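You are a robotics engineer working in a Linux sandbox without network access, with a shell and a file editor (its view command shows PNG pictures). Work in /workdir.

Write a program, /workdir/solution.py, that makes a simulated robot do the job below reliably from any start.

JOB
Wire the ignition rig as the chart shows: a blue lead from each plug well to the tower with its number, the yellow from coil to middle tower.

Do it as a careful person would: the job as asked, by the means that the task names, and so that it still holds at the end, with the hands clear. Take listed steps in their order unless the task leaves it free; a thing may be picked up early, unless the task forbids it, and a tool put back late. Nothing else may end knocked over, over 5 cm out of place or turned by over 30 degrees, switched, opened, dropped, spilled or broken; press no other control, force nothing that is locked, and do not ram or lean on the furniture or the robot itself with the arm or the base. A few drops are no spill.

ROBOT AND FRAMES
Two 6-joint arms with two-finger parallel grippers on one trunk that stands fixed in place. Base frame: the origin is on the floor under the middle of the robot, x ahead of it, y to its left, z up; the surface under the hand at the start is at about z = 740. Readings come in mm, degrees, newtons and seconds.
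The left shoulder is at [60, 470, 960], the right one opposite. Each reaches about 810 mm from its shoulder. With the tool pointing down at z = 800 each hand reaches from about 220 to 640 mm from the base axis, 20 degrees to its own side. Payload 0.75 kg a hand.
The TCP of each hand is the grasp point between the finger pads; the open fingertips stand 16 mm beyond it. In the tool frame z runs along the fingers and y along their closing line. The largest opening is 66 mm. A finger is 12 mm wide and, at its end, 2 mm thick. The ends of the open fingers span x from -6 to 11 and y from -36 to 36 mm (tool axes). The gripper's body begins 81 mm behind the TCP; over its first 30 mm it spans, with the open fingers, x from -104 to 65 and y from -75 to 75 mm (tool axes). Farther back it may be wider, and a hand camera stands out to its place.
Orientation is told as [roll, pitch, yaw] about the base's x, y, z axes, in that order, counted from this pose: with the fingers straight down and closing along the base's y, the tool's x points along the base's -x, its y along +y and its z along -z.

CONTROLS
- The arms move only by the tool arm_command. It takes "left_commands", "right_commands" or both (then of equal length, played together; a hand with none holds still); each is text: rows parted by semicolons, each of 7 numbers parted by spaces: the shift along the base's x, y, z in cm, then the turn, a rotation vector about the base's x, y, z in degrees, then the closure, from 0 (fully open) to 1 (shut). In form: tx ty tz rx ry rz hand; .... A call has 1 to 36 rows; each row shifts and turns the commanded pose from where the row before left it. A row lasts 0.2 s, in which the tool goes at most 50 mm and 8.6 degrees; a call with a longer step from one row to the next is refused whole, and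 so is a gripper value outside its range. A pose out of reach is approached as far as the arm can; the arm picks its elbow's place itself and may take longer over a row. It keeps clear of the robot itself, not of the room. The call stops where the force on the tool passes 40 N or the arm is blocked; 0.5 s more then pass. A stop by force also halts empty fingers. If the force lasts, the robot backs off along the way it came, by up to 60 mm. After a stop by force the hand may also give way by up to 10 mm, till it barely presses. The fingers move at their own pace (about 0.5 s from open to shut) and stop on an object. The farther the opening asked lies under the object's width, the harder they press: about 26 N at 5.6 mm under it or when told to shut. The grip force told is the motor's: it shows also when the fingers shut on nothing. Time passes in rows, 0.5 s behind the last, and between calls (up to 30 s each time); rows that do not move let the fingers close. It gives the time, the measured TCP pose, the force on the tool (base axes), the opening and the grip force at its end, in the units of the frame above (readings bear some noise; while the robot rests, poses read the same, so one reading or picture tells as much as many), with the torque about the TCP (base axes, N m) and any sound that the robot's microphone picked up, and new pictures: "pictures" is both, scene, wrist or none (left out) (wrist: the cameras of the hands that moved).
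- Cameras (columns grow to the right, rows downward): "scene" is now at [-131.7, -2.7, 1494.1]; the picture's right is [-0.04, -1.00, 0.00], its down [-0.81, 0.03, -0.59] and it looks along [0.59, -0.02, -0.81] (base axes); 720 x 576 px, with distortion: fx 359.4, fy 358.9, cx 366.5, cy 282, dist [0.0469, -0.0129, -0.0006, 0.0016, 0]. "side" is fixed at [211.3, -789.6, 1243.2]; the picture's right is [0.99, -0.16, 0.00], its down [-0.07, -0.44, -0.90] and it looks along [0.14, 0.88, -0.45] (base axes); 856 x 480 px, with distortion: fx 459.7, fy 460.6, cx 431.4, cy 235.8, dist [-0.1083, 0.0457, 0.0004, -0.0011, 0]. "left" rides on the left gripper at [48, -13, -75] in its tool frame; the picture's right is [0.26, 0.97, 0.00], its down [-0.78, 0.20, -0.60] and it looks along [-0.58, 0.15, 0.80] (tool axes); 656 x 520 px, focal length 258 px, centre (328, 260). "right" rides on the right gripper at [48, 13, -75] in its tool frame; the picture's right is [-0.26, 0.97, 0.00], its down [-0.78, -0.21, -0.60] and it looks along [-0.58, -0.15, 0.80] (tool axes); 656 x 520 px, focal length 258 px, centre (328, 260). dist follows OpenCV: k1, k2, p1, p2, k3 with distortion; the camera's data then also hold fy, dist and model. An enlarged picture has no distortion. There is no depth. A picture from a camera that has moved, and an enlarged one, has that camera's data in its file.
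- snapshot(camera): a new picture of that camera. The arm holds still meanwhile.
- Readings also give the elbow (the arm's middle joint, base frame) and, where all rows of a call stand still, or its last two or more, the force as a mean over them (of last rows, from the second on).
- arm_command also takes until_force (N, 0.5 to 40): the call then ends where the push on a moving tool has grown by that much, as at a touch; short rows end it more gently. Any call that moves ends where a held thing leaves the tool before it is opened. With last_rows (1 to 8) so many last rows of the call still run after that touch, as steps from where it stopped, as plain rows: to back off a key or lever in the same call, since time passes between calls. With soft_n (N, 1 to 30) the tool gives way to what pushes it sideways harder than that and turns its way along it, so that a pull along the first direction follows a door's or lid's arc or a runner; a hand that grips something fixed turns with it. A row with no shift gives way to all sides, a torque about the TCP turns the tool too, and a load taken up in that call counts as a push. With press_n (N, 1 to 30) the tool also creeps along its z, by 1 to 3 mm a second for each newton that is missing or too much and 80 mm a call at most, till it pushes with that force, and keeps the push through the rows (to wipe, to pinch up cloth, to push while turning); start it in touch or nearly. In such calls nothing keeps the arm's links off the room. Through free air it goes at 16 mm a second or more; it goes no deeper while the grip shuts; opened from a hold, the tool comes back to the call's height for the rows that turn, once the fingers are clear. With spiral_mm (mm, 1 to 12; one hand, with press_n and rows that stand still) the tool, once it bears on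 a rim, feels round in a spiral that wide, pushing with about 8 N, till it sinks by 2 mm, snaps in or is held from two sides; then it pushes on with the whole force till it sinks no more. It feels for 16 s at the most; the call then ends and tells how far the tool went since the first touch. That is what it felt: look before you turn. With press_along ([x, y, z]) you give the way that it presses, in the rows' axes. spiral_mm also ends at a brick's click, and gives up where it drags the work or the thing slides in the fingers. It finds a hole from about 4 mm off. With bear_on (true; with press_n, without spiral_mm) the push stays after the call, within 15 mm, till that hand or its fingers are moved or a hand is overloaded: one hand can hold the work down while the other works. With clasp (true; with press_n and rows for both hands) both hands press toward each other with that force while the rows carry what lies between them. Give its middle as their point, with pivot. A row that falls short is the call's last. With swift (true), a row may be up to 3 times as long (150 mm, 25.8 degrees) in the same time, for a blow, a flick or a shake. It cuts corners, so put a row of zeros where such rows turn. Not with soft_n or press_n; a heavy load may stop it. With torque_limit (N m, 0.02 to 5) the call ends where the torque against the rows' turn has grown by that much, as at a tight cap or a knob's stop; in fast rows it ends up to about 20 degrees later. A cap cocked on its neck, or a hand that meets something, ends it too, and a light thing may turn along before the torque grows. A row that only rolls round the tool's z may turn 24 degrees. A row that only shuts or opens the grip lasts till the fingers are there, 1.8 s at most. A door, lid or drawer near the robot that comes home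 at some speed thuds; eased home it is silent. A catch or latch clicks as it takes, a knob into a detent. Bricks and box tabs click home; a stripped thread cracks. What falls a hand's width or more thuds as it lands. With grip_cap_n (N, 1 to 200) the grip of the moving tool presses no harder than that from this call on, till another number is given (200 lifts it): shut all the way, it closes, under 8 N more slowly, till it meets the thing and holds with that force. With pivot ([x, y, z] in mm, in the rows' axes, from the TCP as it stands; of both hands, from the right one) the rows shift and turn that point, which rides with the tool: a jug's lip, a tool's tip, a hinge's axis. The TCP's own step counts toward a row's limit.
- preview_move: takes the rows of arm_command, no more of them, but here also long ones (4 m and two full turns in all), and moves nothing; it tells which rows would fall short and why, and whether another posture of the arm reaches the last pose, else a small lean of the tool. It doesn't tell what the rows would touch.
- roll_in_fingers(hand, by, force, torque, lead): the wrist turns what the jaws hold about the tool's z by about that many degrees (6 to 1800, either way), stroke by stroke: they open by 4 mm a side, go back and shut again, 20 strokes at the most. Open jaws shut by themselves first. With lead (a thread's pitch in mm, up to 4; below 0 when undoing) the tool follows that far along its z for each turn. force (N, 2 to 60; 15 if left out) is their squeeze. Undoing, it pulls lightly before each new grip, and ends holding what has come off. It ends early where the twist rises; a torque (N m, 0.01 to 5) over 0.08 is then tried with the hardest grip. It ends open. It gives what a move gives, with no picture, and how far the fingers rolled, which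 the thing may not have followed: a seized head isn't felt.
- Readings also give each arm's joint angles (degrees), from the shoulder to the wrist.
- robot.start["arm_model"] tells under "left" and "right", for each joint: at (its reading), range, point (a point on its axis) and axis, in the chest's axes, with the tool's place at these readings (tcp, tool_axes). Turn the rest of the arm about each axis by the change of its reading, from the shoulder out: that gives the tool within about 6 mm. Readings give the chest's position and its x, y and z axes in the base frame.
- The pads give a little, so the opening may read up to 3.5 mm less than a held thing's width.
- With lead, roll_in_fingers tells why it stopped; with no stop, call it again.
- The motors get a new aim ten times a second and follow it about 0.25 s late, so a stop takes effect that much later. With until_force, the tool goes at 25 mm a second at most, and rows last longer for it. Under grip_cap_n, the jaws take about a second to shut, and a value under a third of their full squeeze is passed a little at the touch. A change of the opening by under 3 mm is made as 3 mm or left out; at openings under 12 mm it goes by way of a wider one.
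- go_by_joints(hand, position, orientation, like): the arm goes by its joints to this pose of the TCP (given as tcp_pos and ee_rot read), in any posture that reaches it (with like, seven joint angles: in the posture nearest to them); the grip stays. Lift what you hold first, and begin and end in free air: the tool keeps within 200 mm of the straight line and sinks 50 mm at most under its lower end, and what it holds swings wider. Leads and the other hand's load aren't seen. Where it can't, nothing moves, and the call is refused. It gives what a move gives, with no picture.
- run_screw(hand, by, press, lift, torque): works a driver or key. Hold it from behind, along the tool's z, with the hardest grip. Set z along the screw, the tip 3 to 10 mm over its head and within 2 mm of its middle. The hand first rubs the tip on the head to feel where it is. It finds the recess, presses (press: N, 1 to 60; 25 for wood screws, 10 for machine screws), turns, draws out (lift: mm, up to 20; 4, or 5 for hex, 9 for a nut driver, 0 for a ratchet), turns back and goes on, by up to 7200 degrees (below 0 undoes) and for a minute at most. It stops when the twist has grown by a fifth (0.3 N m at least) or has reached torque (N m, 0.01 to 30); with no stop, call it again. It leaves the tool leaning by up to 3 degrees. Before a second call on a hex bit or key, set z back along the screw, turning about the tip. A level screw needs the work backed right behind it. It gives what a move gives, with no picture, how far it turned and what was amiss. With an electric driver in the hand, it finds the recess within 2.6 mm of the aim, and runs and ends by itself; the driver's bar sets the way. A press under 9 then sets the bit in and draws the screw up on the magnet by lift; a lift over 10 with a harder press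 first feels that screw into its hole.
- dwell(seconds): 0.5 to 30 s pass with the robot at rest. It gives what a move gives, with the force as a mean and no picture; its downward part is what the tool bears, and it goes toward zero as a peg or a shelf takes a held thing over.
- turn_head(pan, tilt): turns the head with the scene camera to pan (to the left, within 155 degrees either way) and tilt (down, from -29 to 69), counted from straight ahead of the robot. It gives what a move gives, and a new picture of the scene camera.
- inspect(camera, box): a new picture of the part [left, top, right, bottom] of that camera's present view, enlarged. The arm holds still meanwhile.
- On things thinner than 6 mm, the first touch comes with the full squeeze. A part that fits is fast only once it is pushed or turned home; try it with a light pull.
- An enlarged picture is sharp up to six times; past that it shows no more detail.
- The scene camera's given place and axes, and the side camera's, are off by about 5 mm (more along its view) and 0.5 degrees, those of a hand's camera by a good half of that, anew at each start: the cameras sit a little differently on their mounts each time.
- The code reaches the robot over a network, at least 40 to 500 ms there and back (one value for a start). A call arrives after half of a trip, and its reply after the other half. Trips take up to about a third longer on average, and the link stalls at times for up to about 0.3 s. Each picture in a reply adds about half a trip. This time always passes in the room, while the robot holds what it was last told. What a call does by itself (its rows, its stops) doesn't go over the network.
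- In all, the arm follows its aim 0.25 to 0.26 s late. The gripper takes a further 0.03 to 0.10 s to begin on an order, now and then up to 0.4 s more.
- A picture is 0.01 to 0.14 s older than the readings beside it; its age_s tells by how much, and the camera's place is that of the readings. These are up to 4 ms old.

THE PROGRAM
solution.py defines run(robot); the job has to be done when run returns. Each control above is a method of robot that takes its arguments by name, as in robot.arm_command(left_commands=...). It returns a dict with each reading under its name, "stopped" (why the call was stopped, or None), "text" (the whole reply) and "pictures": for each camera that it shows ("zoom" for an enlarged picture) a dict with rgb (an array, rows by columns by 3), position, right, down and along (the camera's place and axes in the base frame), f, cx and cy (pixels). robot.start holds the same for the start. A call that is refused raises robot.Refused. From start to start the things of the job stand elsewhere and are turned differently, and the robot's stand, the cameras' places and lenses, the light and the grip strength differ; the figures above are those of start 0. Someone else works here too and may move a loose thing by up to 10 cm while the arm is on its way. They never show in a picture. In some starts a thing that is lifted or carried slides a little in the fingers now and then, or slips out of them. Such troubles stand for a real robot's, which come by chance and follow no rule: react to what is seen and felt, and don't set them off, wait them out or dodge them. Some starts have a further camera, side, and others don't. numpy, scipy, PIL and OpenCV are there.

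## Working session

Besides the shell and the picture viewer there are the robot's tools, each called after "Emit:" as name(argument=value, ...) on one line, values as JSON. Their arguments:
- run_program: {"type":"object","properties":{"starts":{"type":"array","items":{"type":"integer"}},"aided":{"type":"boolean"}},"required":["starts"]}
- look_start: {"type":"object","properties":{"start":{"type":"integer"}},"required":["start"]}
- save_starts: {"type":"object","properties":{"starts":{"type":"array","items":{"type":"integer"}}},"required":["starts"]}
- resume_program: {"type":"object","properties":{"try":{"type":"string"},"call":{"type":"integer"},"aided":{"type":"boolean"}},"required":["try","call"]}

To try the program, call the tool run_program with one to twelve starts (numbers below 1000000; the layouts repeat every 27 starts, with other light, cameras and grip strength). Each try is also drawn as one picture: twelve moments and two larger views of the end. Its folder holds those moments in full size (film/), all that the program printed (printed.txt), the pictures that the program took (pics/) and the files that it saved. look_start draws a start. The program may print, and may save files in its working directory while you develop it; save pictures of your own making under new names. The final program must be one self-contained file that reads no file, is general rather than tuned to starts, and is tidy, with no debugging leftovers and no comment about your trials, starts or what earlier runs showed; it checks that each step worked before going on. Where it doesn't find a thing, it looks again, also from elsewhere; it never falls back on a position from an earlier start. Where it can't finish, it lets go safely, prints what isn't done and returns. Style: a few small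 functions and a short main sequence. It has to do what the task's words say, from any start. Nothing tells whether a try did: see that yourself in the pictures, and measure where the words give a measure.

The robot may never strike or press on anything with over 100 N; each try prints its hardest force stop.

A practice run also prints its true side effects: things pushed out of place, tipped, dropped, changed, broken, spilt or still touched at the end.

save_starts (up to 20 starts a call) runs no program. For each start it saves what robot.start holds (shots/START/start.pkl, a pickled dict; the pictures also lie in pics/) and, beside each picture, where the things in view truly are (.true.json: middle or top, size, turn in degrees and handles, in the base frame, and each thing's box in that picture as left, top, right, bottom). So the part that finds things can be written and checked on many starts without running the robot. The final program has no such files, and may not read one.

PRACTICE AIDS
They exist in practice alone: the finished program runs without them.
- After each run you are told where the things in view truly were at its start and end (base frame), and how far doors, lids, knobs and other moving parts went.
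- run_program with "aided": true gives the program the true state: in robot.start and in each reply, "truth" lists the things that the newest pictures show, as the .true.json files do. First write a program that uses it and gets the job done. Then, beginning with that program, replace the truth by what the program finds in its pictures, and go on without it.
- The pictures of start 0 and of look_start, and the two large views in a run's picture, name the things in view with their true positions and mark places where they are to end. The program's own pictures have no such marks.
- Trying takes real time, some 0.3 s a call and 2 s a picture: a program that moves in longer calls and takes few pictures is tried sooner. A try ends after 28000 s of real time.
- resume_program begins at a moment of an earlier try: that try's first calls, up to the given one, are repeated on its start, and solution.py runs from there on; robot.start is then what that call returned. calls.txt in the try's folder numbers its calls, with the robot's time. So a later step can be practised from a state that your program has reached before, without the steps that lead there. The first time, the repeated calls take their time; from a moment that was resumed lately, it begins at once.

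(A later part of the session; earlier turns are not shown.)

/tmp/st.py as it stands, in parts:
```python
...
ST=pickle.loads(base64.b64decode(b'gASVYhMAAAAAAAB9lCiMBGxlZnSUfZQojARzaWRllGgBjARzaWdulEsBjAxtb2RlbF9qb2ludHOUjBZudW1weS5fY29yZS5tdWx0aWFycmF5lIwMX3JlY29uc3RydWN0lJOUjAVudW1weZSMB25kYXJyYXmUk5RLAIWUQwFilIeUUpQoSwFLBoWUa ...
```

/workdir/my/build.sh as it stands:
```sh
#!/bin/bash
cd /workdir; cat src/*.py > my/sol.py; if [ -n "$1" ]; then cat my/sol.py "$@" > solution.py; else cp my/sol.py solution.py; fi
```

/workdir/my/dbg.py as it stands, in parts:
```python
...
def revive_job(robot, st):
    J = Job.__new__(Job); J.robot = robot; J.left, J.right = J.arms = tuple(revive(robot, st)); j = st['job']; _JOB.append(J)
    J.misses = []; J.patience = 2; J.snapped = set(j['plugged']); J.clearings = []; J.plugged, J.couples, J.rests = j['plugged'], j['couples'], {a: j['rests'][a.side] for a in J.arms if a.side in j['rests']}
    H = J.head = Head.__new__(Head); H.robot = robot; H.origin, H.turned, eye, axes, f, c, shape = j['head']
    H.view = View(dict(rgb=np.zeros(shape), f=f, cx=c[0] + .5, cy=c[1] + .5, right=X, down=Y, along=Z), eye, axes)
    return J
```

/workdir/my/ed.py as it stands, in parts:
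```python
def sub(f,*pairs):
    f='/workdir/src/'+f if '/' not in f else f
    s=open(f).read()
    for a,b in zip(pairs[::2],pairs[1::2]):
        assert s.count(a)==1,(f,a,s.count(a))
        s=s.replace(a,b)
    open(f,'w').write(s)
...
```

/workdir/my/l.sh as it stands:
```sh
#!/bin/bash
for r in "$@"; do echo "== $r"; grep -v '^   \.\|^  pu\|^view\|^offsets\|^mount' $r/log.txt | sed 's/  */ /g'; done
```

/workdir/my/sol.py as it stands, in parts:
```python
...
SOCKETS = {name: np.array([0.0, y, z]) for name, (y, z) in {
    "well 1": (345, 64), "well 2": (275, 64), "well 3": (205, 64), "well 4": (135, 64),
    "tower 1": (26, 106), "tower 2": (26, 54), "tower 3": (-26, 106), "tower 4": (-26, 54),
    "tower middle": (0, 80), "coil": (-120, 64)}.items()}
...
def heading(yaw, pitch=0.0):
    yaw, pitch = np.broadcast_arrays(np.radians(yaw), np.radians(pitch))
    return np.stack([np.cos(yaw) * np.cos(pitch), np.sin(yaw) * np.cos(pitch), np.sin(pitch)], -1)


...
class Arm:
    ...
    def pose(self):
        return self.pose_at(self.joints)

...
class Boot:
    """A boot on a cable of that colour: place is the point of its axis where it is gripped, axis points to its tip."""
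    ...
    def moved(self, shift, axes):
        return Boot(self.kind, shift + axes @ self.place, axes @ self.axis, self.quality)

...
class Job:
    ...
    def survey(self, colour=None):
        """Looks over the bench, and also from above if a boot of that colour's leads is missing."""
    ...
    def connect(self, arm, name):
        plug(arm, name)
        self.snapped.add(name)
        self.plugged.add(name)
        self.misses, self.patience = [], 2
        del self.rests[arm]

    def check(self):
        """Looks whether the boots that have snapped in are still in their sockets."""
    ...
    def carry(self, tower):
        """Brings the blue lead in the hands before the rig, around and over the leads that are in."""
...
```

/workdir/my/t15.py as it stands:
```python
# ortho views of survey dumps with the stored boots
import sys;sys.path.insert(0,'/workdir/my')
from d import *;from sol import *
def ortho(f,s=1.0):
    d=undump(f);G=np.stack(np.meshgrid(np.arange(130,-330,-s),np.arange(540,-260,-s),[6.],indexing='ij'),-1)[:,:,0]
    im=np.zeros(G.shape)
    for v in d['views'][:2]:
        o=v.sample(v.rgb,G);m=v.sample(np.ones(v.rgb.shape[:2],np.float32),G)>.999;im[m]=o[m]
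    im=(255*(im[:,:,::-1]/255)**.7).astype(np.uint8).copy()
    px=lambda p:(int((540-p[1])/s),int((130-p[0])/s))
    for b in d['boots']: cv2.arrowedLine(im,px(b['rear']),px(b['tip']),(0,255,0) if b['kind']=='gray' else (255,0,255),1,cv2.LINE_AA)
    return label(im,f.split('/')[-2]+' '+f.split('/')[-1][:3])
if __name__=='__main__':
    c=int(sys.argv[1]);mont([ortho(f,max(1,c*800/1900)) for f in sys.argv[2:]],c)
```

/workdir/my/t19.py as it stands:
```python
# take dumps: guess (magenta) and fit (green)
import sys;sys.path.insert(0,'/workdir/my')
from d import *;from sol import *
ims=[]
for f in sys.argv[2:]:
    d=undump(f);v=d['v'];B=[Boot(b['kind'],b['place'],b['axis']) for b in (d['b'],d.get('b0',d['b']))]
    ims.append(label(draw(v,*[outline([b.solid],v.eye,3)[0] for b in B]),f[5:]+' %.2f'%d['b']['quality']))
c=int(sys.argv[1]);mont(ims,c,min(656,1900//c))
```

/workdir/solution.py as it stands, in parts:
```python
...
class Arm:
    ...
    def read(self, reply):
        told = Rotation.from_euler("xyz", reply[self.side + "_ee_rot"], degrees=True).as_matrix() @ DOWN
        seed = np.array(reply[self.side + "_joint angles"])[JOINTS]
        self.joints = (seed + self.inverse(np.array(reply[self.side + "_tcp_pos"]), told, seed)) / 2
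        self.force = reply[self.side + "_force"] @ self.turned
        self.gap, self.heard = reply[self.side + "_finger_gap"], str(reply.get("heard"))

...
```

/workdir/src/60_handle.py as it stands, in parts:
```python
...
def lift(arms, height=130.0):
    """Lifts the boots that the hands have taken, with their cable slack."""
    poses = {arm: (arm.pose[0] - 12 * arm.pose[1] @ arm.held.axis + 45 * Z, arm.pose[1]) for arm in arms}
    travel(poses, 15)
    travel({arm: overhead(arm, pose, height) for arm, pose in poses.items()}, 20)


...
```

```bash
cd /workdir && sed 's/  */ /g' runs/050_start2721/log.txt | grep -v '^ \.' | cut -c1-110
```

```text
 pull 0 [22.2 -0.5 -0.3]
 pull 3 [21.8 0.3 0.1]
 pull 6 [21.3 0.4 0.3]
 pull 9 [20.8 0.2 0.6]
 pull 12 [20.5 0.5 0.5]
 pull 15 [19.5 0.8 0.4]
 pull 15 [18.9 0.3 0.6]
 pull 18 [18.1 1. -0.3]
 pull 18 [16.9 0.6 0. ]
 pull 18 [16.1 1.1 0.3]
 pull 18 [-29.1 -24.8 -5.1]
sight 1 well 4 held [2. 0.7 6.9] tilt 14 dtip [-1.4 0.3 -5.2] 0.35 socket [ 0.1 0.4 -0.7] 0.08 gap 17.50
sight 2 well 4 held [2. 0.7 7. ] tilt 14 dtip [-0.1 -0.2 -0.1] 0.34 socket [ 0.8 0.1 -0.9] 0.10 gap 17.50
 push 8 [8.6 1.2 1.4] [1.5 1. ] [-0.2 -0.6 -0.3] [-7.2 -0.7 2.3]
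 push 8 [10.4 1.2 0.7] [1.8 0.5] [-0.1 -0.2 -0.6] [-8.8 -0. 1. ]
 push 8 [11.9 1.1 0.5] [1.5 0.5] [-0. 0. -0.4] [-14.5 5.4 1.2]
 push 8 [14.5 0.9 1. ] [1.4 0.9] [-0.1 -0.2 -0.5] [-10.9 4.1 2. ]
 push 8 [16.4 0.7 -0.2] [0.9 0.1] [-0.3 0.3 -0.2] [-11.4 5.3 0.9]
 push 8 [16.3 0.2 -0.4] [ 0.7 -0.2] [ 0.1 0.2 -0.4] [-12. 3.3 1.3]
 push 11 [17. 0.2 -0.6] [ 0.8 -0.6] [-0.1 0. -0.6] [-14.8 3. 2.3]
 push 14 [18.1 0.1 -0.2] [ 0.6 -0.1] [-0.2 0.1 -0.5] [-22.7 6.4 1.6]
 push 14 [18.6 -0.2 0. ] [0.4 0. ] [-0.1 -0. -0.6] [-22. 6. 2.7]
 push 17 [20.8 -0.1 0. ] [ 0.3 -0.1] [-0.2 -0.2 -0.5] [-21.4 3.5 0.9]
 push 17 [22.3 0.3 -0.1] [ 0.7 -0.2] [-0.2 -0.2 -0.5] [-21.7 1.3 2.6]
 push 17 [23.5 -0.4 -0.2] [ 0.2 -0.3] [-0.5 -0.3 -0.6] [-18.6 -3. 3.7]
 push 17 [24.9 -0.2 -0.5] [ 0.1 -0.6] [-0.2 -0.2 -0.3] [-23.7 6.6 0.4]
SNAP 17 [24.9 -0.2 -0.5] [26.9 -0.2 0.1]
```

```bash
cd /workdir && for s in 244 5401 5410 5413; do echo == $s; my/l.sh runs/047_start$s | grep -B5 -A1 TROUBLE | grep -v '^laden\|^short' | cut -c1-190; done; for r in runs/047_*; do my/l.sh $r | awk '/^held/{gsub(/[][]/," "); n++; s+=$4; if($4>m)m=$4} END{printf "%.1f/%.1f ", s/n, m}'; done; echo; for r in runs/046_*; do my/l.sh $r | awk '/^held/{gsub(/[][]/," "); n++; s+=$4; if($4>m)m=$4} END{printf "%.1f/%.1f ", s/n, m}'; done
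```

```text
== 244
take 34 right gray [ -62.8 -158. 10.7] off [-4.2 0.7 2.6] yaw -93 pitch 1 q 0.41 [0.16, -0.31, -0.94]
held [ 2.2 -0.8 11.3] 9.70
EVENT 487.2 {'stopped': 'stopped in row 3 (left hand): the arm was blocked; the commanded pose is now the measured one'}
TROUBLE a hand was stopped on its way
check 2
== 5401
take 34 right gray [ -63.5 -151.3 9.9] off [-4.3 2.4 1.8] yaw -84 pitch 0 q 0.41 [0.12, -0.3, -0.94]
held [3.1 0.1 9.3] 9.80
EVENT 508.2 {'stopped': 'stopped in row 4 (left hand): the arm was blocked; the commanded pose is now the measured one'}
TROUBLE a hand was stopped on its way
check 2
== 5410
take 23 right gray [ -43.9 -130.7 10. ] off [-1.7 1. 1.8] yaw -93 pitch 1 q 0.36 [0.33, -0.18, -0.92]
held [ 3.1 -0.2 13.7] 10.10
sight 24 tower middle held [ 4. -0.8 13.6] tilt -13 dtip [ 1.1 -0.6 -15.6] 0.37 socket [ -0.5 -0.1 -10.8] 0.22 gap 15.20
TROUBLE a boot sits badly in the fingers
check 4
--
take 26 right gray [ -88. -151.4 15.3] off [-6. 3.4 7.3] yaw -89 pitch -17 q 0.38 [-0.03, -0.21, -0.98]
held [2.3 0.1 9.4] 10.10
sight 27 tower middle held [ 3.2 -0.9 9. ] tilt 4 dtip [ -1.1 -0.6 -10.2] 0.37 socket [ 0.3 -1.3 0.6] 0.18 gap 15.20
TROUBLE a boot sits badly in the fingers
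check 4
== 5413
take 28 right gray [ -45.7 -159.7 11.2] off [-4. 2.6 3. ] yaw -88 pitch 1 q 0.39 [0.1, -0.17, -0.98]
held [ 3.1 0.6 12.8] 10.00
sight 29 tower middle held [ 3.5 -0.5 12.4] tilt -12 dtip [ 0.4 -0.5 -15. ] 0.38 socket [-0.2 0.4 -7.6] 0.24 gap 15.20
TROUBLE a boot sits badly in the fingers
check 4
10.9/14.1 10.6/15.0 11.4/15.5 10.7/14.4 10.5/14.2 10.2/12.2 10.1/12.0 9.8/12.4 10.3/13.7 10.8/15.1 10.9/14.7 10.0/13.3 
10.7/12.8 11.8/15.4 11.2/13.9 10.7/13.2 11.1/16.5 10.2/12.5 10.7/15.1 11.1/15.8 15.2/20.9 10.5/12.2 11.3/14.1 11.1/14.6 
```

```bash
cd /workdir && for s in 5401; do my/l.sh runs/047_start$s | grep -B14 -A8 TROUBLE | cut -c1-220;  grep -B6 -A12 '^EVENT' runs/047_start$s/log.txt | sed 's/  */ /g' | cut -c1-130; done; grep -B5 -A1 '^EVENT' runs/047_start244/log.txt | sed 's/  */ /g' | cut -c1-130; grep -l 'was blocked' runs/0[234]*/log.txt; python my/t19.py 2 runs/047_start5401/033_take.pkl runs/047_start5401/034_take.pkl; cp my/a.png my/b.png;  python my/t15.py 1 runs/047_start5401/03[25]_survey.pkl
```

```text
laden False True [ 47.2 37.6 97.4 -18.9 60.3 135.4]
held [2.9 0.9 9.6] 9.80
check 2
survey 32 2 bg(-59,-153)-82 bb(-29,333)76 bg(-172,-165)-88 bg(-252,-123)-89 bb(-271,366)91 yg(-223,159)94 yg(-211,-170)-89 bb(-202,324)89
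doubts [[-2.2, 18.0, 18.0], [18.0, 18.0, -1.8], [8.3, 2.0, 16.3]]
take 33 left black [-33.7 330.8 10.3] off [-4.3 -2.7 2. ] yaw 78 pitch 0 q 0.40 [0.52, 0.08, -0.85]
short [-0.8 -0.3 -0.7]
laden False True [ 40.3 40.2 96. -52.3 31.1 163.7]
held [ 2.3 0.5 13.2] 11.20
take 34 right gray [ -63.5 -151.3 9.9] off [-4.3 2.4 1.8] yaw -84 pitch 0 q 0.41 [0.12, -0.3, -0.94]
short [-0.4 -0.6 -1.3]
laden False True [ 22.7 39.6 93.8 -24.8 55.8 116.3]
held [3.1 0.1 9.3] 9.80
EVENT 508.2 {'stopped': 'stopped in row 4 (left hand): the arm was blocked; the commanded pose is now the measured one'}
TROUBLE a hand was stopped on its way
check 2
survey 35 2 bg(-161,-163)-83 bg(-252,-123)-88 bb(-271,366)91 bg(-187,-90)-91 yg(-223,159)94 yg(-211,-170)-89 bb(-174,401)87 bb(-195,324)87
doubts [[18.0, -1.7, 7.7], [14.9, 15.2, 1.6], [-2.3, 15.2, 17.2]]
crossing 36 [-192.4 167.4 7. ] 12 12
take 37 left black [-176.7 400.6 10.2] off [-1.9 -0.6 1.8] yaw 89 pitch 1 q 0.44 [0.02, 0.34, -0.94]
short [-0.3 0.4 -0.2]
laden False True [ 41.9 33. 107.6 -21.2 53.1 144.9]
held [2.3 0.5 9.6] 11.10
 . 502.8 r [ -63.2 -151.3 19.7] lag [-0.1 1. -0.3 0. -0.2 -0.1] F [-2.3 -1.8 1.4] gap 9.80 
held [3.1 0.1 9.3] 9.80
 . 504.7 l [-38.8 320. 67.3] lag [ 0.3 -1.6 0.3 0.1 -0.1 0.2] F [-0.4 1.1 -3.2] gap 14.10 
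 . 504.7 r [ -62. -140.9 63.6] lag [ 0.4 -1.4 -0. 0.3 0.2 -0.1] F [-0.5 -1.4 -2.4] gap 9.80 
 . 506.5 l [-49.9 318.8 98.6] lag [-0.5 -4.7 -0.2 -0.3 0.2 -0.1] F [ 4. -6.2 -15.3] gap 17.40 
 . 506.5 r [ -64.7 -135.1 128.8] lag [-0.4 -1.4 -0. 0.1 0.1 -0.4] F [-1.4 0.7 -3.8] gap 9.80 
EVENT 508.2 {'stopped': 'stopped in row 4 (left hand): the arm was blocked; the commanded pose is now the measured one'}
 . 508.2 l [-76.3 318.4 92.4] lag [0. 0. 0. 0. 0. 0.] F [-3.1 1.3 -0.4] gap 17.20 {'stopped': 'stopped in row 4 (left hand): the a
 . 508.2 r [ -87.9 -132.3 141.6] lag [0. 0. 0. 0. 0. 0.] F [-4.4 -1.7 -2.5] gap 9.80 {'stopped': 'stopped in row 4 (left hand): th
TROUBLE a hand was stopped on its way
 . 510.6 l [-173.3 395. 133.6] lag [-0.2 -1.4 1.4 0.4 -0.1 -0.2] F [ 2.7 -6.5 -1.7] gap 17.20 
 . 510.6 r [-190.6 -84.5 129. ] lag [ 0.3 -1.8 1.1 0.5 -0.4 0.4] F [ 4.1 5.8 -1.3] gap 9.80 
 . 512.7 l [-180.5 400.3 49.6] lag [ 0.1 1. 0.1 -0.6 -0.2 0.2] F [ 0.1 -5.4 0.8] gap 17.20 
 . 512.7 r [-196.3 -84.2 47.5] lag [-0.1 1.3 -0. -0.2 0.1 -0.2] F [1.5 6.8 0.8] gap 9.80 
 . 513.8 l [-177.8 399.8 35.9] lag [ 0.3 1.4 -0.5 -0. -0.3 0.5] F [-3.1 0.1 3.5] gap 17.20 
 . 513.8 r [-195.8 -84.9 30.2] lag [-0.3 1.2 -0.6 -0.2 -0.1 0.3] F [-3.7 1.9 1.2] gap 9.80 
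 . 515.0 l [-175.3 399.7 28.4] lag [ 0.3 1.4 -0.3 0.6 -0.2 -0.2] F [-1.5 0.7 6.2] gap 17.40 
 . 515.0 r [-194.3 -85.9 22.2] lag [-0.2 1. -0.5 0.3 -0.3 -0.2] F [-3.1 -0.6 1.9] gap 9.80 
 . 516.4 l [-175.3 400.6 25.8] lag [ 0.3 1. -0.3 0.9 -0. -0.6] F [-1.9 1.1 1.7] gap 27.20 
held [ 2.2 -0.8 11.3] 9.70
 . 484.1 l [-40.9 320.4 68.3] lag [ 0.4 -1.9 0.7 0. -0.7 0.2] F [ 0.6 0.3 -2.4] gap 15.00 
 . 484.1 r [ -59.1 -145.3 66.4] lag [ 0.5 -1.5 0.2 -0. 0.2 0.2] F [-1.4 -1.5 -3.6] gap 9.90 
 . 485.8 l [-49.7 320.5 90.4] lag [ 0. -5.9 0.1 -0.4 0.6 -0. ] F [ 9.4 -8.1 -15.7] gap 17.20 
 . 485.8 r [ -62.9 -139.9 129.1] lag [-0.3 -1.3 -0.2 -0.2 0.3 -0.1] F [-0.4 0.7 -3.7] gap 9.90 
EVENT 487.2 {'stopped': 'stopped in row 3 (left hand): the arm was blocked; the commanded pose is now the measured one'}
 . 487.2 l [-68.9 321.2 82.1] lag [0. 0. 0. 0. 0. 0.] F [-2.7 1.1 0.2] gap 17.20 {'stopped': 'stopped in row 3 (left hand): the ar
runs/022_start13/log.txt
runs/047_start244/log.txt
runs/047_start5401/log.txt
```

View /workdir/my/a.png

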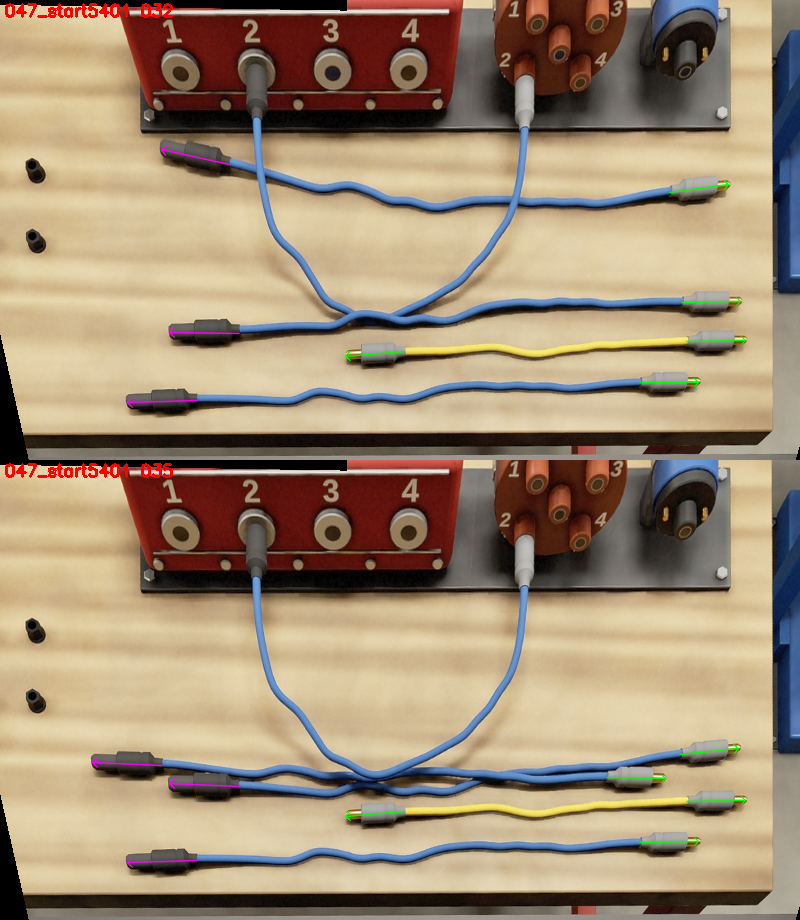

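```bash
cd /workdir && python - <<'E'
import sys;sys.path.insert(0,'my')
from ed import *
sub('60_handle.py','''    """Lifts the boots that the hands have taken, with their cable slack."""
    poses = {arm: (arm.pose[0] - 12 * arm.pose[1] @ arm.held.axis + 45 * Z, arm.pose[1]) for arm in arms}
''','''    """Lifts the boots that the hands have taken, with their cable slack and clear of the boots in the rig."""
    boots = {arm: arm.held.moved(*arm.pose) for arm in arms}
    poses = {arm: (arm.pose[0] - 12 * boot.axis - max(0, boot.rear[0] + 75) * X + 45 * Z, arm.pose[1])
             for arm, boot in boots.items()}
''')
E
grep ' 50[0-4]\.[0-9] s' runs/047_start5401/calls.txt
cat > my/e36.py <<'E'
def run(robot):
    J = revive_job(robot, ST)
    J.right.held = Boot('gray', (3.1, 0, 9.3), heading(180, 20))
    lift(J.arms); J.carry(SOCKETS['tower 4']); J.connect(J.right, 'tower 4'); J.connect(J.left, 'well 4')
    J.check(); J.survey('blue')
    print(len(J.plugged))
E
C=$(grep ' 502\.8 s' runs/047_start5401/calls.txt | cut -d' ' -f1); echo $C; python my/exp.py runs/047_start5401 $C my/e36.py
```

```text
285 500.1 s arm_command
286 501.4 s arm_command
287 502.8 s arm_command
288 504.7 s arm_command
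287
```

Emit:
resume_program(try="047_start5401", call=287)

```text
start 5401: the program ran to its end; ended at 619 s after 65 calls; force stops 0; side effects: none; picture: runs/051_start5401/film.png
truly, at the start (base frame, mm): ignition lead middle [283.0, -52.0, 745.0]; plug boot middle [273.0, 203.0, 749.0], turned -174.0 degrees; tower boot middle [293.0, -301.0, 748.0], turned 2.0 degrees; ignition lead middle [349.0, 64.0, 745.0]; plug boot middle [369.0, 317.0, 749.0], turned -11.0 degrees; tower boot middle [364.0, -184.0, 748.0], turned 13.0 degrees; ignition lead middle [415.0, -103.0, 749.0]; plug boot middle [526.0, 122.0, 759.0], turned -82.0 degrees; tower boot middle [372.0, -345.0, 748.0], turned 180.0 degrees; ignition lead middle [510.0, -91.0, 745.0]; plug boot middle [508.0, 164.0, 749.0], turned 4.0 degrees; tower boot middle [479.0, -337.0, 748.0], turned 168.0 degrees; coil lead middle [594.0, -108.0, 768.0]; tower boot middle [466.0, -3.0, 749.0], turned -137.0 degrees; tower boot middle [727.0, -185.0, 830.0], turned 67.0 degrees; flange nut middle [435.0, 330.0, 746.0], turned -90.0 degrees
truly, at the end (base frame, mm): ignition lead middle [283.0, -52.0, 745.0]; plug boot middle [273.0, 203.0, 750.0], turned -178.0 degrees; tower boot middle [290.0, -302.0, 748.0], turned 0.0 degrees; ignition lead middle [358.0, -93.0, 745.0]; plug boot middle [349.0, 161.0, 750.0], turned -179.0 degrees; tower boot middle [377.0, -342.0, 749.0], turned 6.0 degrees; ignition lead middle [411.0, -23.0, 778.0]; plug boot middle [536.0, 100.0, 802.0], turned 92.0 degrees; tower boot middle [530.0, -149.0, 792.0], turned -100.0 degrees; ignition lead middle [402.0, -118.0, 775.0]; plug boot middle [536.0, -40.0, 802.0], turned -80.0 degrees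; tower boot middle [530.0, -201.0, 792.0], turned -106.0 degrees; coil lead middle [326.0, -178.0, 745.0]; tower boot middle [320.0, -9.0, 749.0], turned 3.0 degrees; tower boot middle [331.0, -348.0, 748.0], turned -179.0 degrees; large tappet middle [310.0, 435.0, 754.0], turned -90.0 degrees
4
```

```bash
cd /workdir && sed 's/  */ /g' runs/051_start5401/log.txt | head -10 | cut -c1-130; my/l.sh runs/051_start5401 | cut -c1-160
```

```text
 . 504.9 l [-74.7 320.9 68.5] lag [ 0.5 -1.4 0.9 0.4 -0. 0. ] F [ 3.7 -2.6 -3.8] gap 11.20 
 . 504.9 r [ -70.9 -141.3 64.2] lag [ 0.4 -1.3 0.7 0.3 0.2 -0.2] F [ 4.7 1.1 -2.2] gap 9.80 
 . 506.6 l [-82.1 318.2 125.6] lag [-0.2 -1.7 -0.5 0. 0.2 0.1] F [-0.4 0.4 -4.9] gap 11.20 
 . 506.6 r [ -73.4 -135.5 129.1] lag [-0.2 -1.3 -0.1 -0. 0.3 -0.2] F [-0.3 1.2 -3.7] gap 9.80 
 . 509.8 l [-270.3 318.7 198.6] lag [-0. -1.2 2.3 1.2 -1.8 -1.2] F [ 2.6 -3.2 -2. ] gap 11.20 
 . 509.8 r [-270.8 -140.5 194.9] lag [ 0.4 -0. 1.3 1. -1.2 0.2] F [ 3.6 1.9 -0.3] gap 9.80 
 . 513.4 r [-94.8 -46.8 174.3] lag [-0.1 -0.2 -0.1 -1.1 -1.4 0.1] F [-3.9 -2.5 -0.1] gap 9.80 
 . 513.4 l [-92.9 311.9 180.7] lag [ 0.1 -0.2 0.8 -1.7 -1.4 0.5] F [-5.3 4.2 -1.2] gap 11.20 
 . 515.3 r [-77.6 -27.6 113.1] lag [ 0.2 -0.4 -0.1 -0.1 -0.2 0.4] F [-3.6 -3.7 0.8] gap 9.80 
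 . 517.0 r [-80. -27.3 53.7] lag [-0. -0.1 0.2 0.3 0.2 -0.2] F [1.9 0.9 2.2] gap 9.80 
== runs/051_start5401
sight 1 tower 4 held [ 3.1 -0.4 9.8] tilt 20 dtip [ 0.1 -0.5 0.7] 0.35 socket [-0. -0.3 -0.3] 0.29 gap 15.50
SNAP 20 [16. -0.1 -0.3] [16.1 -0.2 -1.4]
sight 2 well 4 held [ 2.5 0.6 13.4] tilt 12 dtip [ 0.1 0.7 -0.1] 0.34 socket [ 0.4 0.8 -2.6] 0.10 gap 17.50
SNAP 14 [27.4 -0.4 -0.4] [27.6 -0.8 -0.9]
check 4
survey 3 2 bg(-165,-163)-83 bg(-252,-123)-89 bb(-271,366)91 yg(-211,-170)-89 yg(-223,159)94 bb(-195,325)88
```

```bash
cd /workdir && my/build.sh my/dbg.py && python -c "import ast;ast.parse(open('solution.py').read())"
```

```text
(no output)
```

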